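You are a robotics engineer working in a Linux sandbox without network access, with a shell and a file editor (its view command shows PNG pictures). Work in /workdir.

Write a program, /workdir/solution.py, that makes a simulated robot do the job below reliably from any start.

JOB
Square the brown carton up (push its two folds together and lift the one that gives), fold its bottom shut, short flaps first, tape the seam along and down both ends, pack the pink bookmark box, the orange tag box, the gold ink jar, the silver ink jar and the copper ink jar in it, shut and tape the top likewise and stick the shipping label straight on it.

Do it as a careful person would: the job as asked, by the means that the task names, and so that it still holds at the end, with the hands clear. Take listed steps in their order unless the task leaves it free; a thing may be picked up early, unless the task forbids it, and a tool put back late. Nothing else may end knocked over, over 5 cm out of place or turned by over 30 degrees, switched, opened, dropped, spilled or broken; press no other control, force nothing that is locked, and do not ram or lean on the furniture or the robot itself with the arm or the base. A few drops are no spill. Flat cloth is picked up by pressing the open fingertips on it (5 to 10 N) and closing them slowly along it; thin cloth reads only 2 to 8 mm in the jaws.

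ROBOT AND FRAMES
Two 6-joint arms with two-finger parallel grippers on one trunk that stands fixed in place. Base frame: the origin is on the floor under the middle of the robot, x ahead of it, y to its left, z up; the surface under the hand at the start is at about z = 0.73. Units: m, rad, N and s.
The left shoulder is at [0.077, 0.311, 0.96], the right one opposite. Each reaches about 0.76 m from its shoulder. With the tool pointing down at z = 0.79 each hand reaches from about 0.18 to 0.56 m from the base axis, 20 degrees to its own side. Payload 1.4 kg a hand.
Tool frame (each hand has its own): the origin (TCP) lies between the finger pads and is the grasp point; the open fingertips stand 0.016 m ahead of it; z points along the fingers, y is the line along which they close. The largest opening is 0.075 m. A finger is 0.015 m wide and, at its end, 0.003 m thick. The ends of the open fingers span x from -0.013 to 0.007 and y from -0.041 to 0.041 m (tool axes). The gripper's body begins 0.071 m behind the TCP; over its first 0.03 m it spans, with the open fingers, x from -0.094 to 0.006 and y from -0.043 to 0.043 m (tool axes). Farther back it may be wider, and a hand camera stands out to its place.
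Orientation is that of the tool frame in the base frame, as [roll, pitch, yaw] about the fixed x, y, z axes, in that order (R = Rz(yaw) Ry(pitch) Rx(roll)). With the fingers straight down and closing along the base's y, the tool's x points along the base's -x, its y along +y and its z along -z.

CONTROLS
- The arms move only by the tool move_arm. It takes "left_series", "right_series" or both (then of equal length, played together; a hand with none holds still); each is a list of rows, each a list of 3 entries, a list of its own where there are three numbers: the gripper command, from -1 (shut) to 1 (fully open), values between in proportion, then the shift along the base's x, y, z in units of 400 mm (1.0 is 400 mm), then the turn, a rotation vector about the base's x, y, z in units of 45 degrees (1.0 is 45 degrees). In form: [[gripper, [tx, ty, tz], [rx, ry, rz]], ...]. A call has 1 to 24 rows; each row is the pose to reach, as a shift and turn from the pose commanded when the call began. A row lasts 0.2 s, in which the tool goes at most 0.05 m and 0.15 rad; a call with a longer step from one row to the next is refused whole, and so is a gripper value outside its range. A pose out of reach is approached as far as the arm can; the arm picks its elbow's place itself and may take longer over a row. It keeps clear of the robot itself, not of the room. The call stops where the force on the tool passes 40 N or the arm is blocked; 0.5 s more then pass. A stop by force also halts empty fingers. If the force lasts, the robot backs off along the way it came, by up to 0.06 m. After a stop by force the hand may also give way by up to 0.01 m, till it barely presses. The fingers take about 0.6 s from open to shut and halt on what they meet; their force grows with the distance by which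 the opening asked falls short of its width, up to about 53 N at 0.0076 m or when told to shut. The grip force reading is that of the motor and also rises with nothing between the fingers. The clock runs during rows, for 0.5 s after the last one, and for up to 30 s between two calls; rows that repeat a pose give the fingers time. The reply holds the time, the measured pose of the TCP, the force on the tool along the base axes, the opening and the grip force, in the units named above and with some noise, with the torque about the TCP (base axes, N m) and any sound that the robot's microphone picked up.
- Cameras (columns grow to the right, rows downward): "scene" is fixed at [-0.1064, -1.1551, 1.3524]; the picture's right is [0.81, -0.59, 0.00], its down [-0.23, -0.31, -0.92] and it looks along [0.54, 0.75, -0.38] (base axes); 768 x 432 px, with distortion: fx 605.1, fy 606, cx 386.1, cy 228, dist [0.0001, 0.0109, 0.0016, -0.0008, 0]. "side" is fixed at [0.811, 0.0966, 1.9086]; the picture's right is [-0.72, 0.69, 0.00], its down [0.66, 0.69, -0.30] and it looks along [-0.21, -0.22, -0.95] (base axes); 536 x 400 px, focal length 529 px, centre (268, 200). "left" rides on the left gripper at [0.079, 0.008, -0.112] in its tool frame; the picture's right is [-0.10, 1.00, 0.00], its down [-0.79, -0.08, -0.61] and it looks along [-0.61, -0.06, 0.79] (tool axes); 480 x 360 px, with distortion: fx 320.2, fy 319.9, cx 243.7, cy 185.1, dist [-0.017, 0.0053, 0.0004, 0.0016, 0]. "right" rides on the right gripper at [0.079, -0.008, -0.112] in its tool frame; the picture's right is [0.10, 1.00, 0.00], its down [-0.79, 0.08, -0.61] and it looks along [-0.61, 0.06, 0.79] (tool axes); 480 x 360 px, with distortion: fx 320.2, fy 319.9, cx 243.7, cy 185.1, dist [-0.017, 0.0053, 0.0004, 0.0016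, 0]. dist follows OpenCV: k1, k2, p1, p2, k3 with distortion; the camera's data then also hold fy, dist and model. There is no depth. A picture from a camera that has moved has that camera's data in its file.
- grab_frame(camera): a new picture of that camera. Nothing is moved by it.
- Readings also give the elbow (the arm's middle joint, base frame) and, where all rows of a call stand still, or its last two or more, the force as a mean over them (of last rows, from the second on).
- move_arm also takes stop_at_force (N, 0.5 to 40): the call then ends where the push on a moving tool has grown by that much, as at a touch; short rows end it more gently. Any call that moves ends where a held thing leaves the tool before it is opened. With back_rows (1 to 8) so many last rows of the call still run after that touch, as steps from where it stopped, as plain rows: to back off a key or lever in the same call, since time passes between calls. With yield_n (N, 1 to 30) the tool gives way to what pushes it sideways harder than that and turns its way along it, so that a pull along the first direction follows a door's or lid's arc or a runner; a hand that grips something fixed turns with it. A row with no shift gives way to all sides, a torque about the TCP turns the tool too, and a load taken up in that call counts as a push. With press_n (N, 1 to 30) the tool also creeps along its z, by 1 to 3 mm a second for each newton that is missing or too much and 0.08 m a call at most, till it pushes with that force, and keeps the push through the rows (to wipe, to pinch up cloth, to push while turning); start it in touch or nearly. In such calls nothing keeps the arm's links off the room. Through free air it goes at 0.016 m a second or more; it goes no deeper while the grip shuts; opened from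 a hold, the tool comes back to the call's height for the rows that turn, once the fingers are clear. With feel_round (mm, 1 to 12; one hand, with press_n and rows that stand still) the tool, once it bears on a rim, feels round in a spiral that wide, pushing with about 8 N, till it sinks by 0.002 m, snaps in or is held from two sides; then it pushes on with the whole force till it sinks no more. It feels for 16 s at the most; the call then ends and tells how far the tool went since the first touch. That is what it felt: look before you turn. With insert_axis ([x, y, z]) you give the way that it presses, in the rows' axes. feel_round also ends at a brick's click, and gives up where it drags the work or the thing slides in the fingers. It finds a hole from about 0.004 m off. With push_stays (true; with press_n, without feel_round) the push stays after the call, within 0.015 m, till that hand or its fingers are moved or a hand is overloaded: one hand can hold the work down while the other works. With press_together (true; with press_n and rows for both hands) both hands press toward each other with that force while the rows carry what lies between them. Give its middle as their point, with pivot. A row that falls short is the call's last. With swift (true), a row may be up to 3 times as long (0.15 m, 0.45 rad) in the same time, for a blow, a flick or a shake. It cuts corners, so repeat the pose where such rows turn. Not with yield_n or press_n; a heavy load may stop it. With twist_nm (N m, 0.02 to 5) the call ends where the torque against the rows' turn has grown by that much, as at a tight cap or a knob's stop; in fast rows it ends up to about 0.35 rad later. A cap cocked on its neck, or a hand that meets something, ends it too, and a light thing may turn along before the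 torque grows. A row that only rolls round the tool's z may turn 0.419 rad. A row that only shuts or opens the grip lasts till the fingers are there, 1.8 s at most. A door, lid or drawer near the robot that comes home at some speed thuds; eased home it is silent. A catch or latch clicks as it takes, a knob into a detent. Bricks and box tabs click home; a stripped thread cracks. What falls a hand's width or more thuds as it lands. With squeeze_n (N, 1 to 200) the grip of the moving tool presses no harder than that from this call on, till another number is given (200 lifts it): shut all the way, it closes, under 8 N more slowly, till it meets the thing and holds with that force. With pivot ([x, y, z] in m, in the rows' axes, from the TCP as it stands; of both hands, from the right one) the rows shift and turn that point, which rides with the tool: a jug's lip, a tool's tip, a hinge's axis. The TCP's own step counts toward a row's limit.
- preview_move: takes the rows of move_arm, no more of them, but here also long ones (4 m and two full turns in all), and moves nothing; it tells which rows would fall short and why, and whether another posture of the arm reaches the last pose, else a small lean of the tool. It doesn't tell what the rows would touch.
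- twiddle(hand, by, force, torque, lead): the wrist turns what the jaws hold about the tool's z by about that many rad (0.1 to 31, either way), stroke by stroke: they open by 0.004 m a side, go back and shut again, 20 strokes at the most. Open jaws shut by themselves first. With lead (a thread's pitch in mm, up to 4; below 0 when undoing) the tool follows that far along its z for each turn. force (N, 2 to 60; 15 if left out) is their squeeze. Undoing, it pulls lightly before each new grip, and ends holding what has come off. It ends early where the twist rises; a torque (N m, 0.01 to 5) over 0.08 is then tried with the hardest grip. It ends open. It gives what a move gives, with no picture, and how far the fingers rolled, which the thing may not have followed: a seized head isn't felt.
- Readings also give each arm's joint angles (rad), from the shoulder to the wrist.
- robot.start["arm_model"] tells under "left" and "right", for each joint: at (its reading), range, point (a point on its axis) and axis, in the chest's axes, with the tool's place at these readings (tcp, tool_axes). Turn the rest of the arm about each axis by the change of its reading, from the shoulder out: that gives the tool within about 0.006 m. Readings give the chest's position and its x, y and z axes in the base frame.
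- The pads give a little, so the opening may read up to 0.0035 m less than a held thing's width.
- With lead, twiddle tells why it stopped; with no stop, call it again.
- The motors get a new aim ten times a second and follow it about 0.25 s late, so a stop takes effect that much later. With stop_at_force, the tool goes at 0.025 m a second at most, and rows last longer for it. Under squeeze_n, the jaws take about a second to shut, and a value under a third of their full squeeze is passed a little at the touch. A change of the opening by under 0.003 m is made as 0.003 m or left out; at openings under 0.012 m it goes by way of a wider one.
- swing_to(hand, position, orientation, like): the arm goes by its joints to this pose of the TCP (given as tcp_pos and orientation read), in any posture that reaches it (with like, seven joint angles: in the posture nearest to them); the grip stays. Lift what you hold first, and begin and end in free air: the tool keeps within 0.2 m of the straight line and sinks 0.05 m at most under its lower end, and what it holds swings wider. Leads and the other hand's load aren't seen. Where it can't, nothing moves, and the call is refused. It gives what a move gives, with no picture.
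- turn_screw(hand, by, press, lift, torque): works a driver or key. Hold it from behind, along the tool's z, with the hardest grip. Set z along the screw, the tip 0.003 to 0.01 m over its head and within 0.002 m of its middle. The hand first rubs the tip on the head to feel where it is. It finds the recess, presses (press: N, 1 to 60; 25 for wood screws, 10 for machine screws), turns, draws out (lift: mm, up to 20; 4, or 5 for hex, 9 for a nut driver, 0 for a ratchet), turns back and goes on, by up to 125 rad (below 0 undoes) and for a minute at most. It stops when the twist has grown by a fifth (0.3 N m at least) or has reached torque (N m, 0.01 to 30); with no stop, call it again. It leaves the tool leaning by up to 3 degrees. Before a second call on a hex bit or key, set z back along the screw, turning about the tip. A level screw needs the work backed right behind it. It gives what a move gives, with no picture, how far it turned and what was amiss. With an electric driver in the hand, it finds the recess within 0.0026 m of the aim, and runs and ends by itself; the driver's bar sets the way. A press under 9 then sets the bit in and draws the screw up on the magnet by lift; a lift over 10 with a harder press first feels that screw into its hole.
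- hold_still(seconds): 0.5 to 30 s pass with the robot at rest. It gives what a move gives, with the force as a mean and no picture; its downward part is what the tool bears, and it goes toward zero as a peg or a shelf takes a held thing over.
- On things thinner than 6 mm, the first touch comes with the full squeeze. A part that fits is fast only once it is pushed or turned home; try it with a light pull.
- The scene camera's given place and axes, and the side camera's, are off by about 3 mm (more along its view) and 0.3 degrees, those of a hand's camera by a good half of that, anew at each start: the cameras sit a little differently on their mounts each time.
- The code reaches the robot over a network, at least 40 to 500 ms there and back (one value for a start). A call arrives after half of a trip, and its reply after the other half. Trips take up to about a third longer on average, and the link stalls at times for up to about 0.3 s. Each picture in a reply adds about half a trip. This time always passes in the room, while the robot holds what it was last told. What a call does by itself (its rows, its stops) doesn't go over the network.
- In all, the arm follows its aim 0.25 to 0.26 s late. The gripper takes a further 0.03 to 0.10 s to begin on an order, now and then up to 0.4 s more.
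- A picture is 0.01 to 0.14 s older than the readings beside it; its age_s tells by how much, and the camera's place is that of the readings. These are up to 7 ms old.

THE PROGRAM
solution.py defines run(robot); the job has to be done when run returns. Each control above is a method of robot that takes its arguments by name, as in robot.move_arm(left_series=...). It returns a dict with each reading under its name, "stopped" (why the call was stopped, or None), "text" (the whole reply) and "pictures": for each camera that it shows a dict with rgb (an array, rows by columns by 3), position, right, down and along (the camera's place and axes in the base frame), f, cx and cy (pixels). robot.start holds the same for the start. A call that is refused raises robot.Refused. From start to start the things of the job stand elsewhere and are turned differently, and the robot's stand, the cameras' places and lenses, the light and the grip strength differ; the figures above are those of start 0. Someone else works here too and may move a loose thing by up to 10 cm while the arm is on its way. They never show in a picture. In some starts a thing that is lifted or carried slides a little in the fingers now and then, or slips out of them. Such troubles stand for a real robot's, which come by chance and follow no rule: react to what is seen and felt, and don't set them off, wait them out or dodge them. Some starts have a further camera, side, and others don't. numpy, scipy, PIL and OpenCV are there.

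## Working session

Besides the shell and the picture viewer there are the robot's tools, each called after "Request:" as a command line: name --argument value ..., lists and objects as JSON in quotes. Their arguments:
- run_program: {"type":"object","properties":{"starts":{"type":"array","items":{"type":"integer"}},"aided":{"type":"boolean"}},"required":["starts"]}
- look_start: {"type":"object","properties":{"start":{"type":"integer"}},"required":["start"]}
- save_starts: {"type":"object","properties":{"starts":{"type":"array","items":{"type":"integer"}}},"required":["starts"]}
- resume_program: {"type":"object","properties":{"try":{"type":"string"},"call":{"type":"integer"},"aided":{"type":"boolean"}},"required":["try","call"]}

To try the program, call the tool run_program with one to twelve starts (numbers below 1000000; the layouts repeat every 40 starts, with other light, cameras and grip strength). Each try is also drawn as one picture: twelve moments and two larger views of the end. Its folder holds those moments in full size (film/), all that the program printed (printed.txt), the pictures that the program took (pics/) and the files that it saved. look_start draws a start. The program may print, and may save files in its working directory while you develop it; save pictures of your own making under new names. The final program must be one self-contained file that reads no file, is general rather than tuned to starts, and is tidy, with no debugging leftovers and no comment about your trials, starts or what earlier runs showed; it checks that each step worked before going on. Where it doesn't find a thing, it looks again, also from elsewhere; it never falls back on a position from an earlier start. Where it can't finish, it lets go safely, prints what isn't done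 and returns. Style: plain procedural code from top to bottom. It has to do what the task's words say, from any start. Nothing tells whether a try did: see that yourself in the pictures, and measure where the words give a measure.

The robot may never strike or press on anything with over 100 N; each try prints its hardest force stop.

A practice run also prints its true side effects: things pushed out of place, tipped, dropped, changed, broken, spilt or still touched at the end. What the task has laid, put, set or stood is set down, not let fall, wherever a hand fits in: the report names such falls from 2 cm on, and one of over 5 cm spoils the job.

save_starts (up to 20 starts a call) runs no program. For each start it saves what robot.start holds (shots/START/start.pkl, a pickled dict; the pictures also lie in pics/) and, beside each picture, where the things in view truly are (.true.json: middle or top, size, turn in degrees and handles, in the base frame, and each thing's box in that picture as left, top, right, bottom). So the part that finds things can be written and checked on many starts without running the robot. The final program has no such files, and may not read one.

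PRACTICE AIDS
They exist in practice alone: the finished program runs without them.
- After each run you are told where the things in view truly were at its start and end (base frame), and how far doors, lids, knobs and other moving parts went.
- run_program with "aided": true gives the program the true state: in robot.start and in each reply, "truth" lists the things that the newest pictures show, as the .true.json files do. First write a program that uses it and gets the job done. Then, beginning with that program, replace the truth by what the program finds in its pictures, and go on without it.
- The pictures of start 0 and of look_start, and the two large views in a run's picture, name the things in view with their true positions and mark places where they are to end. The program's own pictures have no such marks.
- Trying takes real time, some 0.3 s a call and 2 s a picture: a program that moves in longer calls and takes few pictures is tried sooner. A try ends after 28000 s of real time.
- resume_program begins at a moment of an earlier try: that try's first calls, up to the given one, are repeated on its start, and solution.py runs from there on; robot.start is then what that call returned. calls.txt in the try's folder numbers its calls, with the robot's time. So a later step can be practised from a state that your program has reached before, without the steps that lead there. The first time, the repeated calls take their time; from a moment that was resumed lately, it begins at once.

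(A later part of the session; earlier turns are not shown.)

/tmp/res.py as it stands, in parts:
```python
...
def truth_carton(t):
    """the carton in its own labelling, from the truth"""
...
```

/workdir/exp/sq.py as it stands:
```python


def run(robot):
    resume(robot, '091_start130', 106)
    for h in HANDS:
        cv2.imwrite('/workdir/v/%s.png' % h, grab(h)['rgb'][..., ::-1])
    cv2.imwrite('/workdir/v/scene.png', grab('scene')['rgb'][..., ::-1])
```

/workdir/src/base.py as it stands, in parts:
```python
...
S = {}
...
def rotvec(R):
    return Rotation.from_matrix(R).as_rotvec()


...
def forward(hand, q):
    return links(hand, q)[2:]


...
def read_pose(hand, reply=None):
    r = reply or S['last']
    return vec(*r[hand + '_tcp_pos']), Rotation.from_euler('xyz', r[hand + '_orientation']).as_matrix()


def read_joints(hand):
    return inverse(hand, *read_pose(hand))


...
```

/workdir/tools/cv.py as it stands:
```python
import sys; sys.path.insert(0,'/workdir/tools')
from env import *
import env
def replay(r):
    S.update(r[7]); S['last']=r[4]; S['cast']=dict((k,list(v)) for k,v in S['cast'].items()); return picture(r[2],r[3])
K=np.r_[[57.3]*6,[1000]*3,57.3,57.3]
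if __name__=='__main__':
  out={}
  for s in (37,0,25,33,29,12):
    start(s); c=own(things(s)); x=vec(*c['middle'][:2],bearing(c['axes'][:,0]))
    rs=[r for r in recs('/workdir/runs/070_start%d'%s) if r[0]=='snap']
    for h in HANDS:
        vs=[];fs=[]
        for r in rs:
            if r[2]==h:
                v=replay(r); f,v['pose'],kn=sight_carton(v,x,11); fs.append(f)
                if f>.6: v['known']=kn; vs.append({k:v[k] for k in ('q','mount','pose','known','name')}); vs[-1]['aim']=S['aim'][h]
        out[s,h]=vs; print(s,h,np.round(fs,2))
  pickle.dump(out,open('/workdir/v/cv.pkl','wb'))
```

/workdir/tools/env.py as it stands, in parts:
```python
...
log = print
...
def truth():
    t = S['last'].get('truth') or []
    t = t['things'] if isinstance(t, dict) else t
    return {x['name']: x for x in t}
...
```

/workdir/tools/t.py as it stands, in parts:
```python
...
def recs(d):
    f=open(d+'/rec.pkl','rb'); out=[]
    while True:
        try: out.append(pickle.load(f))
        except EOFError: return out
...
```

```bash
cd /workdir && cat tools/tr.py | head -20; for r in 260:58:80 265:56:78; do IFS=: read a b c <<< "$r"; echo == $a; sed -n "/#$b /,/#$c /p" runs/103_start$a/log.txt | grep -v "travel" | cut -c1-130; (cd tools; python3 tr.py 103_start$a $((b+8)) $c | cut -c1-100); done
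```

```text
"""tr.py RUN first last: the true carton at each call, in the believed carton's axes"""
from cv import *
run,a,b=sys.argv[1],int(sys.argv[2]),int(sys.argv[3])
np.set_printoptions(precision=2,suppress=True,linewidth=200,legacy='1.25')
for r in recs('/workdir/runs/'+run):
    if r[0]=='move' and a<=r[1]<=b:
        S.update(r[3]); S['last']=r[2]; c=S['carton']; al=seam(c,0)[1]; A=np.stack([al,cross(EZ,al),EZ],1); t=truth_carton(truth())
        if t is None: print(r[1],None); continue
        print(r[1],' '.join(('mid %s rot %s open %.0f flaps %s'%((1000*(t['middle']-c['middle'])@A).round(0).astype(int),(np.degrees(rotvec(t['axes']@c['axes'].T))@A).round(0).astype(int),t['opened'],t['flaps'].round(0).astype(int))).split()), ' rx',(pose('right')[1][:,0]@A).round(1),'lx',(pose('left')[1][:,0]@A).round(1))
== 260
  #58 r [ 338. -354.  769.] e [-3.  2. -2.] F [ 3. -0. -1.] w0.0/42 
  flat [ 0.3822 -0.1542 77.8385] 0.95 ERR 1 4 0
  #61 l [426.  37. 740.] e [-1. -2.  2.] F [ 1. -0.  1.] w0.0/42 
  #61 r [ 340. -348.  739.] e [-3.  2. -1.] F [-1. -2.  1.] w0.0/41 
  #62 l [430.  39. 740.] e [2. 0. 1.] F [-5.  1.  2.] w0.0/42 
  #62 r [ 344. -352.  740.] e [ 2. -2. -0.] F [-1. -1. -1.] w0.0/42 
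  #63 l [427.  38. 740.] e [-0. -0.  1.] F [-4.  2.  1.] w0.0/41 
  #63 r [ 342. -350.  740.] e [ 0.  1. -0.] F [ 3. -1. -1.] w0.0/41 
  #64 l [424.  41. 729.] e [-3.  4. -0.] F [-5.  3.  7.] w0.0/41 
  #64 r [ 341. -349.  732.] e [-1.  1.  0.] F [ 1. -1.  2.] w0.0/42 
  #65 l [424.  42. 727.] e [-3.  6. -2.] F [-5.  2. 12.] w0.0/41 
  #66 r [ 349. -325.  733.] e [ 1. -1.  1.] F [-3. -1.  1.] w0.0/42 
  #67 l [423.  40. 728.] e [-4.  3. -1.] F [-3.  6. 11.] w0.0/41 
  #67 r [ 351. -321.  734.] e [3. 4. 2.] F [-4. -7.  1.] w0.0/42 
  #68 r [ 352. -320.  751.] e [3. 1. 0.] F [-2. -8. -2.] w0.0/42 
hard 27
  #69 l [422.  33. 730.] e [-5. -3.  1.] F [ 0. 24. 12.] w0.0/41 
  #69 r [ 360. -315.  757.] e [11.  6.  6.] F [ -6. -25.   2.] w0.0/42 
  #70 r [ 358. -321.  755.] e [ 9. -1.  4.] F [-1. -2. -0.] w0.0/42 stopped in row 5 (right hand): the arm was blocked; the comman
  #71 l [425.  27. 730.] e [ -2. -10.   1.] F [ 1.  0. -0.] w0.0/42 stopped in row 3 (left hand): the force on the tool passed its
  #72 l [395. -30. 746.] e [-31. -66.  17.] F [1. 1. 0.] w0.0/42 
  #72 r [ 378. -214.  787.] e [ 29. 104.  19.] F [ 0. -1. -2.] w0.0/42 
  #73 l [399. -29. 746.] e [-28. -65.  17.] F [ 0. -0.  1.] w0.0/42 
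  #73 r [ 377. -221.  796.] e [27. 94. 15.] F [-0. -0. -2.] w0.0/42 
  #74 l [403. -19. 740.] e [-24. -55.  11.] F [ 2. -1. -1.] w0.0/42 
  #74 r [ 376. -230.  803.] e [24. 80. 10.] F [-0. -0. -3.] w0.0/42 
  #75 l [409.  -9. 736.] e [-18. -46.   7.] F [ 1. -2. -0.] w0.0/41 
  #75 r [ 374. -238.  810.] e [22. 66.  6.] F [ 0. -1. -2.] w0.0/42 
  #76 l [413.   4. 731.] e [-13. -33.   2.] F [ 2. -0. -1.] w0.0/42 
  #76 r [ 373. -238.  827.] e [18. 51.  2.] F [-0. -1. -1.] w0.0/41 
  #77 l [414.   7. 730.] e [-13. -30.   1.] F [-0. -2. -0.] w0.0/41 
  #77 r [ 374. -231.  844.] e [14. 40. -0.] F [-0. -1. -1.] w0.0/42 
  #78 l [414.  10. 730.] e [-12. -26.   1.] F [-2. -2.  2.] w0.0/42 
  #78 r [ 374. -218.  858.] e [10. 32. -1.] F [-2.  0. -0.] w0.0/41 
  #79 l [415.  11. 730.] e [-12. -25.   1.] F [ 0. -4.  2.] w0.0/42 
  #79 r [ 380. -186.  874.] e [ 8. 29.  0.] F [-3. -0. -1.] w0.0/42 
  see #80 0 ['sc'] found 0.54 [ 345. -177.  758.] yaw 83 open 19 [ 0.  0. -1. -0.  0.  1.  0. -0.] ERR [-31.  30.  22.] rot [ 0. -
66 mid [-10 0 0] rot [0 0 1] open 2 flaps [0 0 0 0 0 0 0 0]  rx [-0.9 -0.3 -0.2] lx [-0. -1.  0.]
67 mid [-12 0 0] rot [0 0 1] open 2 flaps [0 0 0 0 0 0 0 0]  rx [-1.  -0.3 -0.2] lx [-0. -1.  0.]
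68 mid [-13 0 9] rot [ 0 -3 1] open 2 flaps [0 0 0 0 0 0 0 0]  rx [-1.  -0.2 -0.2] lx [-0. -1.  0.]
69 mid [-14 3 12] rot [0 0 2] open 11 flaps [0 0 0 0 0 0 0 0]  rx [-1.  -0.2 -0.2] lx [-0. -1.  0.]
70 mid [-13 4 11] rot [ 0 -2 2] open 5 flaps [0 0 0 0 0 0 0 0]  rx [-1.  -0.2 -0.1] lx [-0. -1.  0.]
71 mid [1 6 0] rot [0 0 2] open 2 flaps [0 0 0 0 0 0 0 0]  rx [-1.  -0.2 -0.2] lx [-0. -1. -0.]
72 mid [53 6 0] rot [0 0 3] open 2 flaps [0 0 0 0 0 0 0 0]  rx [-0.9 -0.3  0.2] lx [-0.1 -1.  -0. ]
73 mid [53 6 0] rot [0 0 3] open 2 flaps [0 0 0 0 0 0 0 0]  rx [-0.9 -0.3  0.1] lx [-0.1 -1.  -0. ]
74 mid [53 6 0] rot [0 0 3] open 2 flaps [0 0 0 0 0 0 0 0]  rx [-1.  -0.3  0.1] lx [-0.1 -1.  -0. ]
75 mid [53 6 0] rot [0 0 3] open 2 flaps [0 0 0 0 0 0 0 0]  rx [-1.  -0.3  0. ] lx [-0.1 -1.  -0. ]
76 mid [53 5 0] rot [0 0 3] open 2 flaps [0 0 0 0 0 0 0 0]  rx [-1.  -0.3 -0. ] lx [-0. -1. -0.]
77 mid [53 5 0] rot [0 0 3] open 2 flaps [0 0 0 0 0 0 0 0]  rx [-1.  -0.3 -0.1] lx [-0. -1. -0.]
78 mid [53 5 0] rot [0 0 3] open 2 flaps [0 0 0 0 0 0 0 0]  rx [-1.  -0.3 -0.1] lx [-0. -1. -0.]
79 mid [53 5 0] rot [0 0 3] open 2 flaps [0 0 0 0 0 0 0 0]  rx [-1.  -0.3 -0.1] lx [-0. -1. -0.]
== 265
  #56 r [ 387. -411.  766.] e [-4.  2. -5.] F [ 4. -2. -0.] w0.0/42 
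  flat [ 0.4293 -0.2104 79.3783] 0.94 ERR -3 3 -0
  #59 l [463. -18. 742.] e [-3. -2.  3.] F [-2.  1.  1.] w0.0/43 
  #59 r [ 390. -405.  740.] e [-2.  2. -0.] F [ 0. -0.  1.] w0.0/43 
  #60 l [468. -16. 740.] e [2. 0. 1.] F [-6.  3.  2.] w0.0/42 
  #60 r [ 394. -408.  740.] e [ 2. -1.  0.] F [-2.  0.  1.] w0.0/42 
  #61 l [468. -16. 741.] e [2. 0. 2.] F [ 2. -1. -0.] w0.0/43 
  #61 r [ 392. -406.  740.] e [-1.  1. -0.] F [-0.  1.  1.] w0.0/42 
  #62 l [466. -16. 730.] e [-0.  2.  1.] F [-2.  2.  6.] w0.0/42 
  #62 r [ 391. -405.  732.] e [-1.  2.  0.] F [-1. -1.  1.] w0.0/42 
  #63 l [466. -15. 728.] e [-0.  3. -1.] F [-4.  4. 10.] w0.0/43 
  #64 r [ 394. -381.  731.] e [-3.  0. -1.] F [ 1. -1.  1.] w0.0/42 
  #65 l [464. -18. 729.] e [-2. -0.  0.] F [-2.  6. 10.] w0.0/43 
  #65 r [ 394. -378.  731.] e [-4.  4. -1.] F [-2. -9.  0.] w0.0/41 
  #66 r [ 401. -378.  750.] e [ 3.  1. -1.] F [-0. -9. -2.] w0.0/42 
hard 27
  #67 l [462. -25. 731.] e [-4. -7.  2.] F [ 2. 23. 12.] w0.0/42 
  #67 r [ 404. -372.  753.] e [6. 6. 2.] F [ -4. -24.  -0.] w0.0/42 
  #68 r [ 403. -379.  754.] e [ 5. -0.  3.] F [-1. -3.  0.] w0.0/42 stopped in row 4 (right hand): the arm was blocked (hand on so
  #69 l [464. -35. 734.] e [ -2. -18.   5.] F [ 3. -1. -0.] w0.0/0 stopped in row 4 (left hand): the force on the tool passed its 
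  #70 l [427. -84. 739.] e [-39. -66.  10.] F [ 1. -1.  1.] w0.0/0 
  #70 r [ 397. -254.  776.] e [ -2. 123.   8.] F [ 3. -2. -1.] w0.0/42 
  #71 l [429. -81. 738.] e [-37. -63.   9.] F [-3.  1.  0.] w0.0/0 
  #71 r [ 400. -261.  785.] e [  1. 112.   5.] F [-0.  0. -2.] w0.0/43 
  #72 l [435. -72. 735.] e [-31. -54.   6.] F [-2.  1.  1.] w0.0/0 
  #72 r [ 403. -272.  795.] e [ 3. 96.  3.] F [-0. -1. -2.] w0.0/42 
  #73 l [440. -62. 732.] e [-26. -44.   3.] F [ 0. -0. -0.] w0.0/0 
  #73 r [ 404. -281.  803.] e [ 3. 80. -1.] F [ 0.  1. -3.] w0.0/42 
  #74 l [442. -59. 731.] e [-24. -41.   2.] F [-2. -1.  3.] w0.0/0 
  #74 r [ 408. -289.  821.] e [ 4. 58. -4.] F [-1.  0. -1.] w0.0/42 
  #75 l [443. -54. 731.] e [-23. -36.   2.] F [-1. -2.  3.] w0.0/0 
  #75 r [ 412. -285.  838.] e [ 5. 44. -6.] F [-0. -1. -2.] w0.0/43 
  #76 l [445. -48. 731.] e [-21. -30.   2.] F [-3. -4.  2.] w0.0/0 
  #76 r [ 414. -272.  853.] e [ 2. 36. -6.] F [ 0. -1. -1.] w0.0/43 
  #77 l [446. -45. 731.] e [-20. -27.   2.] F [-1. -4.  3.] w0.0/0 
  #77 r [ 422. -237.  873.] e [ 4. 35. -1.] F [-4. -1. -1.] w0.0/42 
  see #78 0 ['sc'] found 0.51 [ 354. -248.  772.] yaw 84 open 31 [ 0. -1. -1.  0.  0.  2.  0. -0.] ERR [-48.  21.  36.] rot [ 0. -
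64 mid [-10 4 0] rot [ 0 0 -1] open 2 flaps [0 0 0 0 0 0 0 0]  rx [-1.  -0.  -0.2] lx [-0. -1.  0.]
65 mid [-11 4 0] rot [ 0 0 -1] open 2 flaps [0 0 0 0 0 0 0 0]  rx [-1.   0.  -0.2] lx [-0. -1.  0.]
66 mid [-11 7 10] rot [ 0 -3 0] open 2 flaps [0 0 0 0 0 0 0 0]  rx [-1.   0.  -0.2] lx [-0. -1.  0.]
67 mid [-12 8 11] rot [ 1 -3 0] open 2 flaps [0 0 0 0 0 0 0 0]  rx [-1.  -0.  -0.2] lx [-0. -1.  0.]
68 mid [-11 8 12] rot [ 1 -3 0] open 2 flaps [0 0 0 0 0 0 0 0]  rx [-1.  -0.  -0.2] lx [-0. -1.  0.]
69 mid [11 7 0] rot [0 0 0] open 2 flaps [0 0 0 0 0 0 0 0]  rx [-1.   0.  -0.3] lx [-0. -1. -0.]
70 mid [ 62 -16 1] rot [0 1 3] open 2 flaps [0 0 0 0 0 0 0 0]  rx [-1.  -0.1  0.2] lx [-0.1 -1.  -0.
71 mid [ 63 -16 1] rot [0 1 3] open 2 flaps [0 0 0 0 0 0 0 0]  rx [-1.  -0.1  0.2] lx [-0.1 -1.  -0.
72 mid [ 63 -16 0] rot [0 0 3] open 2 flaps [0 0 0 0 0 0 0 0]  rx [-1.  -0.1  0.1] lx [-0.1 -1.  -0.
73 mid [ 63 -16 0] rot [0 0 3] open 2 flaps [0 0 0 0 0 0 0 0]  rx [-1.  -0.1  0. ] lx [-0.1 -1.  -0.
74 mid [ 63 -16 0] rot [0 0 3] open 2 flaps [0 0 0 0 0 0 0 0]  rx [-1.  -0.1 -0. ] lx [-0.1 -1.  -0.
75 mid [ 63 -16 0] rot [0 0 3] open 2 flaps [0 0 0 0 0 0 0 0]  rx [-1.  -0.  -0.1] lx [-0.1 -1.   0.
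76 mid [ 63 -16 0] rot [0 0 3] open 2 flaps [0 0 0 0 0 0 0 0]  rx [-1.  -0.  -0.1] lx [-0.1 -1.   0.
77 mid [ 63 -16 0] rot [0 0 3] open 2 flaps [0 0 0 0 0 0 0 0]  rx [-1.  -0.  -0.1] lx [-0. -1.  0.]
```

```bash
cd /workdir/tools && cat sq.py | head -30; cat > bl.py <<'E'
from cv import *
# the right arm's lead during the hard push and the rocking
for run in sys.argv[1:]:
    prev=None; L=open('/workdir/runs/%s/log.txt'%run).read().split('\n')
    ns=[int(L[i+1].split()[0][1:]) for i,l in enumerate(L) if l.startswith('hard')]
    R={r[1]:r for r in recs('/workdir/runs/'+run) if r[0]=='move'}
    for n in ns:
        out=run[4:]+' '
        for k in (n,n+1):
            r=R[k]; S.update(r[3]); S['last']=r[2]
            p,A=forward('right',S['aim']['right']); q,B=read_pose('right'); t=truth_carton(truth())
            out+='| %d lead %.0f mm %.0f deg dq %s op %.0f %s '%(S['hard'],1000*np.linalg.norm(p-q),np.degrees(np.linalg.norm(rotvec(A@B.T))),np.degrees(S['aim']['right']-read_joints('right')).round().astype(int),t['opened'] if t else -1,'STOP' if r[2]['stopped'] else '')
            if r[2]['stopped']: msg=r[2]['stopped']
        print(out)
print(msg)
E
python3 bl.py $(ls ../runs | grep "^10[23]")
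```

```text
"""sq.py RUNS: the squaring pushes"""
from cv import *
import glob,re
np.set_printoptions(precision=0,suppress=True,linewidth=200,legacy='1.25')
for d in sorted(sum([glob.glob('/workdir/runs/'+a+'*') for a in sys.argv[1:]],[])):
    L=open(d+'/log.txt').read().split('\n'); heads=[l for l in L if l.startswith('square ')]
    R=[]
    for r in recs(d):
        if r[0]=='move':
            R.append(r)
            if r[3]['carton']['opened']>80 if 'carton' in r[3] else False: break
    k=0
    for i,r in enumerate(R[:-3]):
        P=r[3]['push']
        if len(r[4])==2 and np.linalg.norm(P['right'])>20 and np.linalg.norm(R[i-1][3]['push']['right'])<10 and abs(P['right'][2])<.1:
            txt=[]
            for q in R[i:i+4]:
                S.update(q[3]); S['last']=q[2]; t=truth_carton(truth()); u=S['carton']['axes'][:,0]
                if t is None: continue
                p,A=pose('right'); lean=np.degrees(np.arcsin(A[2,0]))
                txt.append('o%2.0f L%2.0f R%2.0f ln%3.0f'%(t['opened'],vec(*q[2]['left_wrist_force'])@u,-vec(*q[2]['right_wrist_force'])@u,lean))
            S.update(r[3]); S['last']=r[2]
            print(d[-3:],r[1],heads[k][7:].split('cost')[0] if k<len(heads) else '','|'.join(txt),'lat',(1000*np.array([(tip(h)-S['carton']['middle'])@cross(EZ,u) for h in HANDS])),'lead %.0f'%(1000*lead('right',goal('right'),P['right'],FACE)),'yaw %.0f'%bearing(u)); k+=1
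start141 | 33 lead 146 mm 36 deg dq [ 7  1  2  9 34  0] op 6 STOP | 33 lead 1 mm 0 deg dq [0 0 0 0 0 0] op 6  
start141 | 33 lead 137 mm 35 deg dq [ 7 -1  1  6 33  0] op 6 STOP | 33 lead 1 mm 0 deg dq [0 0 0 0 0 0] op 6  
start202 | 33 lead 144 mm 36 deg dq [ 8  0  1  3 35  2] op 6 STOP | 33 lead 1 mm 0 deg dq [0 0 0 0 0 0] op 6  
start202 | 33 lead 139 mm 34 deg dq [ 7 -1  0  2 33  3] op 6 STOP | 33 lead 1 mm 0 deg dq [0 0 0 0 0 0] op 6  
start204 | 27 lead 134 mm 30 deg dq [ 7  0  2 12 27 -1] op 2  | 27 lead 131 mm 27 deg dq [ 8  0  3 12 21 -1] op 2  
start204 | 29 lead 114 mm 29 deg dq [ 5  0  1  7 28  0] op 12  | 29 lead 122 mm 29 deg dq [ 7  0  4  4 28  2] op 6 STOP 
start205 | 33 lead 143 mm 36 deg dq [ 7  1  2 10 34  0] op 6 STOP | 33 lead 1 mm 0 deg dq [0 0 0 0 0 0] op 6  
start205 | 33 lead 137 mm 34 deg dq [ 7 -1  1  6 33  3] op 6 STOP | 33 lead 1 mm 0 deg dq [0 0 0 0 0 0] op 6  
start206 | 33 lead 147 mm 36 deg dq [ 7  1  2 10 34  1] op 6 STOP | 33 lead 2 mm 0 deg dq [0 0 0 0 0 0] op 6  
start206 | 33 lead 144 mm 34 deg dq [ 7  0  2 11 32  0] op 6 STOP | 33 lead 2 mm 0 deg dq [0 0 0 0 0 0] op 6  
start207 | 33 lead 154 mm 35 deg dq [ 9  0  0  3 34  0] op 7 STOP | 33 lead 2 mm 0 deg dq [0 0 0 0 0 0] op 6  
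start207 | 33 lead 140 mm 35 deg dq [ 7 -1  1  9 34  0] op 2 STOP | 33 lead 1 mm 0 deg dq [0 0 0 0 0 0] op 2  
start211 | 27 lead 128 mm 30 deg dq [ 5  1  3 15 25  3] op 12  | 27 lead 122 mm 25 deg dq [ 6  1  5 12 21  4] op 12  
start223 | 33 lead 150 mm 37 deg dq [ 7  1  3 12 34  0] op 8 STOP | 33 lead 2 mm 0 deg dq [0 0 0 0 0 0] op 7  
start223 | 33 lead 148 mm 36 deg dq [ 7  0  2 13 34  0] op 7 STOP | 33 lead 2 mm 0 deg dq [0 0 0 0 0 0] op 6  
start226 | 33 lead 149 mm 37 deg dq [ 7  0  2 10 36  0] op 6 STOP | 33 lead 1 mm 0 deg dq [0 0 0 0 0 0] op 6  
start226 | 33 lead 137 mm 35 deg dq [ 6 -1  1  8 34  0] op 6 STOP | 33 lead 1 mm 0 deg dq [0 0 0 0 0 0] op 6  
start230 | 33 lead 139 mm 35 deg dq [ 7  0  0  1 34  3] op 7 STOP | 33 lead 1 mm 0 deg dq [0 0 0 0 0 0] op 6  
start230 | 33 lead 141 mm 35 deg dq [ 7 -2 -1 -1 33  2] op 2 STOP | 33 lead 1 mm 0 deg dq [0 0 0 0 0 0] op 2  
start231 | 33 lead 165 mm 37 deg dq [ 9  0  0  3 36  2] op 6 STOP | 33 lead 1 mm 0 deg dq [0 0 0 0 0 0] op 6  
start231 | 33 lead 155 mm 34 deg dq [ 9 -2  0  1 33  3] op 6 STOP | 33 lead 1 mm 0 deg dq [0 0 0 0 0 0] op 6  
start234 | 30 lead 144 mm 32 deg dq [ 7  1  3 15 28  5] op 12  | 30 lead 135 mm 27 deg dq [ 8  2  4 12 23  6] op 13  
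start255 | 27 lead 108 mm 28 deg dq [ 5  0  1  8 26  0] op 12  | 27 lead 109 mm 26 deg dq [ 6  1  3  8 23  1] op 13  
start256 | 27 lead 123 mm 28 deg dq [ 7 -1  0  4 28  0] op 2  | 27 lead 124 mm 27 deg dq [ 8  0  3  2 26  2] op 2 STOP 
start256 | 27 lead 113 mm 27 deg dq [ 5  0  1  7 26  0] op 2  | 27 lead 122 mm 27 deg dq [ 7  0  3  5 26  1] op 2 STOP 
start257 | 27 lead 122 mm 28 deg dq [ 5  0  2 13 26  3] op 2  | 27 lead 118 mm 25 deg dq [ 6  0  4 12 21  3] op 2  
start257 | 28 lead 121 mm 29 deg dq [ 5  0  2 11 28  2] op 2  | 28 lead 121 mm 25 deg dq [ 7  1  4 10 23  4] op 12  
start258 | 27 lead 117 mm 28 deg dq [ 6  0  1  8 26  1] op 12  | 27 lead 117 mm 25 deg dq [ 7  1  3  8 22  1] op 13  
start259 | 27 lead 112 mm 28 deg dq [ 6  0  0  3 28  2] op 12  | 27 lead 115 mm 26 deg dq [ 7  0  2  2 26  4] op 5 STOP 
start260 | 27 lead 118 mm 29 deg dq [ 6 -1 -1 -4 28  2] op 11  | 27 lead 118 mm 25 deg dq [ 8  0 -2 -2 24  5] op 5 STOP 
start261 | 27 lead 114 mm 28 deg dq [ 6  0  1  7 27  0] op 11  | 27 lead 113 mm 26 deg dq [ 7  0  3  6 23  1] op 13  
start262 | 27 lead 105 mm 27 deg dq [ 5  0  0  4 26  0] op 12  | 27 lead 106 mm 25 deg dq [ 7  0  2  4 23  1] op 13  
start264 | 27 lead 113 mm 27 deg dq [ 6 -1  0  3 27  2] op 10  | 27 lead 112 mm 24 deg dq [ 8  0  1  3 23  3] op 12  
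start265 | 27 lead 126 mm 29 deg dq [ 7 -1  1  4 28  1] op 2  | 27 lead 128 mm 27 deg dq [ 8 -1  3  3 27  1] op 2 STOP 
start267 | 27 lead 107 mm 28 deg dq [ 5  0  0  5 27  0] op 11  | 27 lead 107 mm 25 deg dq [ 7  0  2  4 23  1] op 11  
start268 | 27 lead 127 mm 29 deg dq [ 6  0  2 13 26  3] op 2  | 27 lead 122 mm 25 deg dq [ 7  1  3 13 21  3] op 2  
start268 | 28 lead 127 mm 29 deg dq [ 6  1  2 11 27  3] op 12  | 28 lead 121 mm 24 deg dq [ 7  1  3  9 23  4] op 13  
stopped in row 4 (right hand): the arm was blocked (hand on something outside); the commanded pose is now the measured one
```

```bash
cd /workdir && wc -l src/*.py exp/common.py && cat src/square.py
```

```text
   583 src/base.py
    69 src/carton.py
    74 src/dbg.py
   195 src/flaps.py
   200 src/gun.py
    96 src/label.py
    74 src/main.py
   182 src/pack.py
   251 src/see.py
   240 src/square.py
   141 src/survey.py
   257 src/things.py
   110 src/turn.py
    53 exp/common.py
  2525 total


# ---------------------------------------------------------------- squaring the carton up

FACE = vec(0.007, 0, 0.016)


def slid(c, x, share=1.0):
    """The carton a share of the way to a place and turn."""
    return moved(c, rot(EZ, share * wrap(x[2] - bearing(c['axes'][:, 0]))), by=share * vec(*(x[:2] - c['middle'][:2]), 0))


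def near_tray(*points):
    """What speaks against fingertips at these points of the table, as they may catch the tray's rim."""
    return (max(0.022 - gaps(np.array(points), S['things']['tray']).min(), 0) / 0.004) ** 2


def span():
    return np.linalg.norm(tip('left') - tip('right'))


def clasp_way(hand, states, side, offset, height, force):
    """The poses in which a hand's fingertips press on one side of the carton through its states, and their cost.
    The side, and the offset along it, are given in the carton's own axes. On the table, a sloping fingertip would ride up on the card."""
    stages, boxes, extra = [], obstacles('carton'), 0
    for s in states:
        at, into, R = (s['middle'] + s['axes'] @ (side + offset)) * vec(1, 1, 0) + height * EZ, -unit(s['axes'] @ side), tool_axes()
        overhang = (hand_shape(hand, 0)[:4, :3] @ (into @ R).T).max(0) - (TIP_CORNERS @ (into @ R).T).max(0)
        R = R[(overhang < 0.003) & (R[:, 2, 2] < -0.72)]
        p = np.c_[touching(at, R, into)[0][:, :2], touching(at, R, -EZ)[0][:, 2]]
        ahead, up = TIP_CORNERS @ (into @ R).T, TIP_CORNERS @ R[:, 2].T
        slope = np.where(ahead > ahead.max(0) - 0.001, up, np.inf).min(0) - up.min(0)
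        stages.append(dict(poses=(p, R), opening=0, boxes=boxes[1:], soft=plates(s), force=force * into / 2, off=0.02 * (EZ - into),
                           extra=(height == TABLE) * ((slope / 0.003) ** 2 + (np.maximum(R[..., 2] @ into - 0.35, 0) / 0.3) ** 2)))
        extra = max(extra, 3 * near_tray(at, at - 0.008 * into))
    way, cost = plan(hand, stages)
    return way, cost + extra


def level_push(hand, at, force):
    """A level force with so much of a downward one that a fingertip that meets nothing swings no higher."""
    q = joints(hand, *at)
    rest, pushed, raised = [p + R @ TIP for p, R in (forward(hand, q + strain(hand, q, f, TIP)) for f in (0 * EZ, force, EZ))]
    return force - (1.3 + max((pushed - rest)[2] / (raised - rest)[2], 0)) * EZ


def slide(x, clasps, height, force):
    """Clasps the carton between the two hands' fingertips and slides it toward a place and turn as far as the arms allow.
    The clasps to choose from are (extra cost, side, offset along it)."""
    c, best = S['carton'], (60, None)
    for share, extra in ((1, 0), (0.65, 6), (0.35, 14)):
        states = [slid(c, x, t) for t in np.linspace(0, share, 4)]
        for more, side, offset in clasps:
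            side = side * np.sign((c['axes'] @ side)[1])
            (left, cost), (right, cost2) = [clasp_way(hand, states, way, offset, height, force) for hand, way in zip(HANDS, (side, -side))]
            best = min(best, (cost + cost2 + extra + more, dict(left=left, right=right), states, side, offset), key=lambda b: b[0])
        if best[0] < extra + 7:
            break
    must(best[1], 'the hands cannot clasp the carton')
    _, ways, states, side, offset = best
    log('slide', 'cost %.1f' % best[0], c['middle'], round(bearing(c['axes'][:, 0])), '->', states[-1]['middle'], round(bearing(states[-1]['axes'][:, 0])), x, side, offset)

    def at(i, gap, rise, inward=0):
        outs = {hand: states[i]['axes'] @ unit(way) for hand, way in zip(HANDS, (side, -side))}
        forces = {h: -inward * out for h, out in outs.items()}
        if inward and height == TABLE:
            gone = {h: ways[h][i][0] - ways[h][0][0] for h in HANDS}
            forces = {h: level_push(h, ways[h][i], forces[h] + 1.2 * gone[h] / (np.linalg.norm(gone[h]) + 0.003)) for h in HANDS}
        return {h: [shifted(ways[h][i], gap * out + rise * EZ) + (forces[h],)] for h, out in outs.items()}

    for hand, way in at(0, 0.02, 0.03).items():
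        S['grip'][hand] = -1
        travel(hand, way[0][:2])
    must(see_carton() < 0.015, 'the carton was moved')
    S['maybe'] = states[1:]
    move(**at(0, 0.014, 0.008), step=0.015)
    settle(*HANDS, tries=1)
    move(**at(0, 0.013, 0), step=0.003)
    settle(*HANDS, tries=1)
    move(**at(0, -0.008, -0.001), step=0.004, rest=0)
    for i in range(len(states)):
        move(**at(i, -0.008, -0.001, force), step=0.012, turn=0.08, rest=3 if i == 3 else 0)
        log('   span %.0f' % (1000 * (span() - 2 * np.linalg.norm(side))))
        if span() < 2 * np.linalg.norm(side) - 0.022:
            break
    move(**at(i, 0.006, 0.003), rest=0)
    move(**at(i, 0.02, 0.03), step=0.012)
    note_carton(states[i])


def stop_pose(foot, u, twist, height, lean=28):
    """The left fingers as a stop at the carton's left fold. At this lean their upper edge is as high as the fold's crease."""
    return touching(foot + height * EZ, rot(EZ, twist) @ rot(cross(u, EZ), -lean) @ frame(-EZ, cross(EZ, u)), -EZ)


def lifter_pose(foot, u, opened, lean, tilt, twist=0):
    """The flat of the right fingers leaning over the fold that gives."""
    a = np.radians(opened)
    fold = foot - LONG * u + WIDE * (np.sin(a) * EZ - np.cos(a) * u) - min(opened / 15, 1) * (0.002 * EZ + 0.003 * u)
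    return tip_at(fold + 0.001 * EZ, rot(cross(u, EZ), -lean) @ frame(-EZ, rot(EZ, twist) @ u) @ rot(EX, tilt), FACE)


def diagonal_push(u, opened, force, down):
    a = np.radians(opened)
    slope = min(np.tan(0.6 * a), WIDE * np.sin(a) / (LONG + WIDE * np.cos(a))) if opened < 90 else 0.7
    return -force * u - down * EZ, force * (u - slope * EZ)


def reopened(c, opened):
    """The lying carton opened to another angle, the wall on the table staying where it is."""
    s = dict(c, opened=float(opened))
    return moved(s, by=folds(c)[0] - folds(s)[0])


def fold_foot(c):
    return folds(c)[1] * vec(1, 1, 0) + TABLE * EZ + 0.001 * c['axes'][:, 0]


def squaring_ways(c):
    """How hard it is for the soft arms to push the carton's folds together where it lies, and the best leans of the two hands for it."""
    foot, u, boxes = fold_foot(c), c['axes'][:, 0], obstacles('carton')[1:]

    def strained(hand, at, force):
        return (max(lead(hand, at, force * (c['opened'] < 30)) - 0.11, 0) / 0.01) ** 2

    stop, cost = easiest('left', [(abs(twist) / 30 + strained('left', stop_pose(foot, u, twist, 0), -22 * u - 10 * EZ),
                                   [(*stop_pose(foot + 0.012 * u, u, twist, h), twist) for h in (0, 0.04)]) for twist in range(-20, 51, 10)], boxes, 0)
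    lifter, cost2 = easiest('right', [(abs(tilt) / 40 + twist / 20 + strained('right', lifter_pose(foot, u, 10, 12, tilt, twist), 25 * u),
                                       [(*lifter_pose(foot, u, a, 14, tilt, twist), tilt, twist) for a in (c['opened'], 75)]) for tilt in range(-30, 31, 10) for twist in (0, 15, 30)], boxes, 0)
    return cost + cost2 + near_tray(foot + 0.02 * u), stop[0][2], lifter[0][2:]


def squaring_place():
    """The place and turn at which the flat carton is squared most easily, with its cost."""
    c, side = S['carton'], corners(S['things']['tray'])[:, 1].min()
    outline = np.array([[a, 0, b] for a in np.linspace(-1, 1, 9) for b in np.linspace(-1, 1, 5)]) * vec((LONG + WIDE) / 2, 0, TALL / 2 + FLAP)
    places = []
    for x in [vec(ahead, side - aside, yaw) for ahead in max(S['edge'] + 0.065, 0.36) + np.arange(0, 0.05, 0.02) for aside in (0.21, 0.24, 0.27) for yaw in range(60, 86, 5)]:
        s = slid(c, x)
        clear = gaps(s['middle'] + outline @ s['axes'].T, obstacles('carton')[1:]).min()
        if clear > 0.008:
            places.append((squaring_ways(s)[0] + (max(0.025 - clear, 0) / 0.01) ** 2 + near_tray(fold_foot(s) + 0.03 * s['axes'][:, 0]), x))
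    return min(places, key=lambda place: place[0]) if places else (np.inf, None)


def bring_to_square():
    """Slides the flat carton to where it is squared more easily, as long as that gains something."""
    (least, x), before = squaring_place(), np.inf
    for _ in range(5):
        cost = squaring_ways(S['carton'])[0]
        log('squaring here %.1f there %.1f' % (cost, least), x)
        if cost < max(least + 1.5, 4) or before - 1 < cost < 15:
            return
        slide(x, [(abs(offset) * 15, (LONG + WIDE) / 2 * EX, offset * EZ) for offset in (0, -0.03, 0.03)] + [(3, (TALL / 2 + FLAP) * EZ, 0)], TABLE, 3.5)
        view_carton()
        before = cost


def lift_fold(twist, spin):
    """The left fingers stop one fold; the right ones push the other toward it and lift it to 75 degrees. Gives the place of the stop."""
    c = S['carton']
    u, first = c['axes'][:, 0], c['opened'] if c['opened'] > 8 else 0
    foot = fold_foot(c) + 0.012 * u

    def lifter(opened, lean, by):
        return shifted(lifter_pose(foot, u, opened, lean, *spin), by)

    S['grip'] = {hand: -1 for hand in HANDS}
    travel('left', stop_pose(foot + 0.006 * u, u, twist, 0.04))
    travel('right', lifter(first, 12, 0.04 * EZ - 0.032 * u))
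    must(see_carton() < 0.008, 'the carton was moved')
    move(left=[stop_pose(foot + 0.002 * u, u, twist, 0.008)], right=[lifter(first, 12, 0.009 * EZ - 0.026 * u)], step=0.015)
    settle(*HANDS, tries=2)
    move(left=[stop_pose(foot, u, twist, -0.002) + (-3 * EZ,)], right=[lifter(first, 12, 0.001 * EZ - 0.026 * u)], step=0.003)
    push(left=-8 * EZ)
    go('right', lifter(first, 12, 0.001 * EZ), step=0.003)
    push(left=-4 * u - 8 * EZ, right=7 * u)
    S['maybe'] = [reopened(c, a) for a in (15, 30, 45, 60)]
    ahead = u * ((tip('right') - within(goal('right'), (FACE, np.eye(3)))[0]) @ u)
    if not first:
        go('right', lifter(0, 12, ahead + 0.02 * EZ), step=0.005)
        log('hard', S['hard'])
        if not push(left=(4 - S['hard']) * u - 10 * EZ, right=S['hard'] * u):
            S['hard'] -= 2
            raise Trouble('the hands cannot push the folds together')
        # The fold gives most easily when the fingers lie flat on its edge, so they are rocked through that lean.
        go('right', *[lifter(0, lean, ahead + 0.02 * EZ) for lean in (1, 12)], turn=0.02)
    flat = span()
    for opened, force in ((15, 24), (20, 20), (25, 17), (30, 14), (40, 10), (50, 7), (60, 5), (75, 4)):
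        left, right = diagonal_push(u, opened, force, 3 + force / 4)
        if opened > first:
            must(move(left=[stop_pose(foot, u, twist, -0.002) + (0.85 * left,)], right=[lifter(opened, 14, ahead) + (right,)], step=0.01, rest=0), 'the carton does not give')
        if opened == 40 and not first and span() > flat:
            go('right', lifter(20, 14, ahead) + (8 * u,), lifter(0, 12, ahead + 0.004 * EZ), step=0.01)
            push(left=-4 * EZ, right=0 * u)
            S['hard'] += 1.5
            raise Trouble('the fold does not give')
    note_carton(moved(reopened(c, 75), by=0.012 * u))
    must(see_carton() < 0.04, 'the fold did not lift')
    return foot


def overbend(foot, u, twist, spin):
    """Leads the half open carton to where the arms can press it well past square, so that it stays square when it springs back."""
    u2 = heading(120)
    feet = [bench()[0] + vec(0, -aside, TABLE) + LONG / 2 * u2 for aside in (0.04, 0.052, 0.064, 0.076)]
    foot2 = easiest('left', [(k / 2, [(*stop_pose(at + 0.005 * u2, u2, 0, 0.014, 62), at)]) for k, at in enumerate(feet)], obstacles('carton')[1:], 0)[0][0][2]
    late = easiest('right', [(abs(t) / 80, [(*lifter_pose(foot2, u2, a, lean, t), t) for a, lean in ((75, 5), (100, 14), (135, 25))]) for t in range(-50, 51, 10)],
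                   obstacles('carton')[1:], 0)[0][0][2]

    def lean_on(t, opened, force, off=0):
        at, way = foot + (foot2 - foot) * t, heading(bearing(u) + t * wrap(bearing(u2) - bearing(u)))
        left, right = diagonal_push(way, opened, force, 0)
        lifter = lifter_pose(at, way, opened, np.interp(opened, [80, 100, 135], [14 - 9 * t, 14, 25]), spin[0] + (late - spin[0]) * t, spin[1] * (1 - t))
        stop = stop_pose(at, way, twist * (1 - t), np.interp(opened, [75, 90], [0.012, 0.02]), np.interp(opened, [75, 90], [28, 62]))
        move(left=[stop + (left,)], right=[shifted(lifter, off * EZ) + (right,)], step=0.01, rest=0)

    for t, opened in ((0, 75), (0.1, 75), (0.4, 75), (0.7, 75), (1, 75), (1, 90), (1, 105), (1, 120), (1, 135)):
        lean_on(t, opened, 4)
    stay(*HANDS, rows=10)
    for opened, off in ((120, 0), (105, 0.002), (95, 0.008), (90, 0.018)):
        lean_on(1, opened, 0, off)
    move(left=[stop_pose(foot2 + ahead * u2, u2, 0, height, lean) for ahead, height, lean in ((0.008, 0.035, 55), (0.03, 0.07, 45))], right=[shifted(goal('right'), 0.01 * EZ - 0.04 * u2)])
    c = reopened(S['carton'], 86)
    note_carton(moved(c, rot(EZ, bearing(u2) - bearing(c['axes'][:, 0])), fold_foot(c), foot2 - fold_foot(c)))
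    S['maybe'] = [reopened(S['carton'], a) for a in (30, 45, 60)]


def square_up():
    view_carton()
    if S['carton']['opened'] < 8:
        bring_to_square()
    if S['carton']['opened'] < 76:
        u, (cost, twist, spin) = S['carton']['axes'][:, 0], squaring_ways(S['carton'])
        log('square', twist, spin, 'cost %.1f' % cost)
        S['point']['right'] = FACE
        overbend(lift_fold(twist, spin), u, twist, spin)
        S['point']['right'] = TIP
        view_carton()
    must(S['carton']['opened'] >= 76, 'the carton does not stay square')
```

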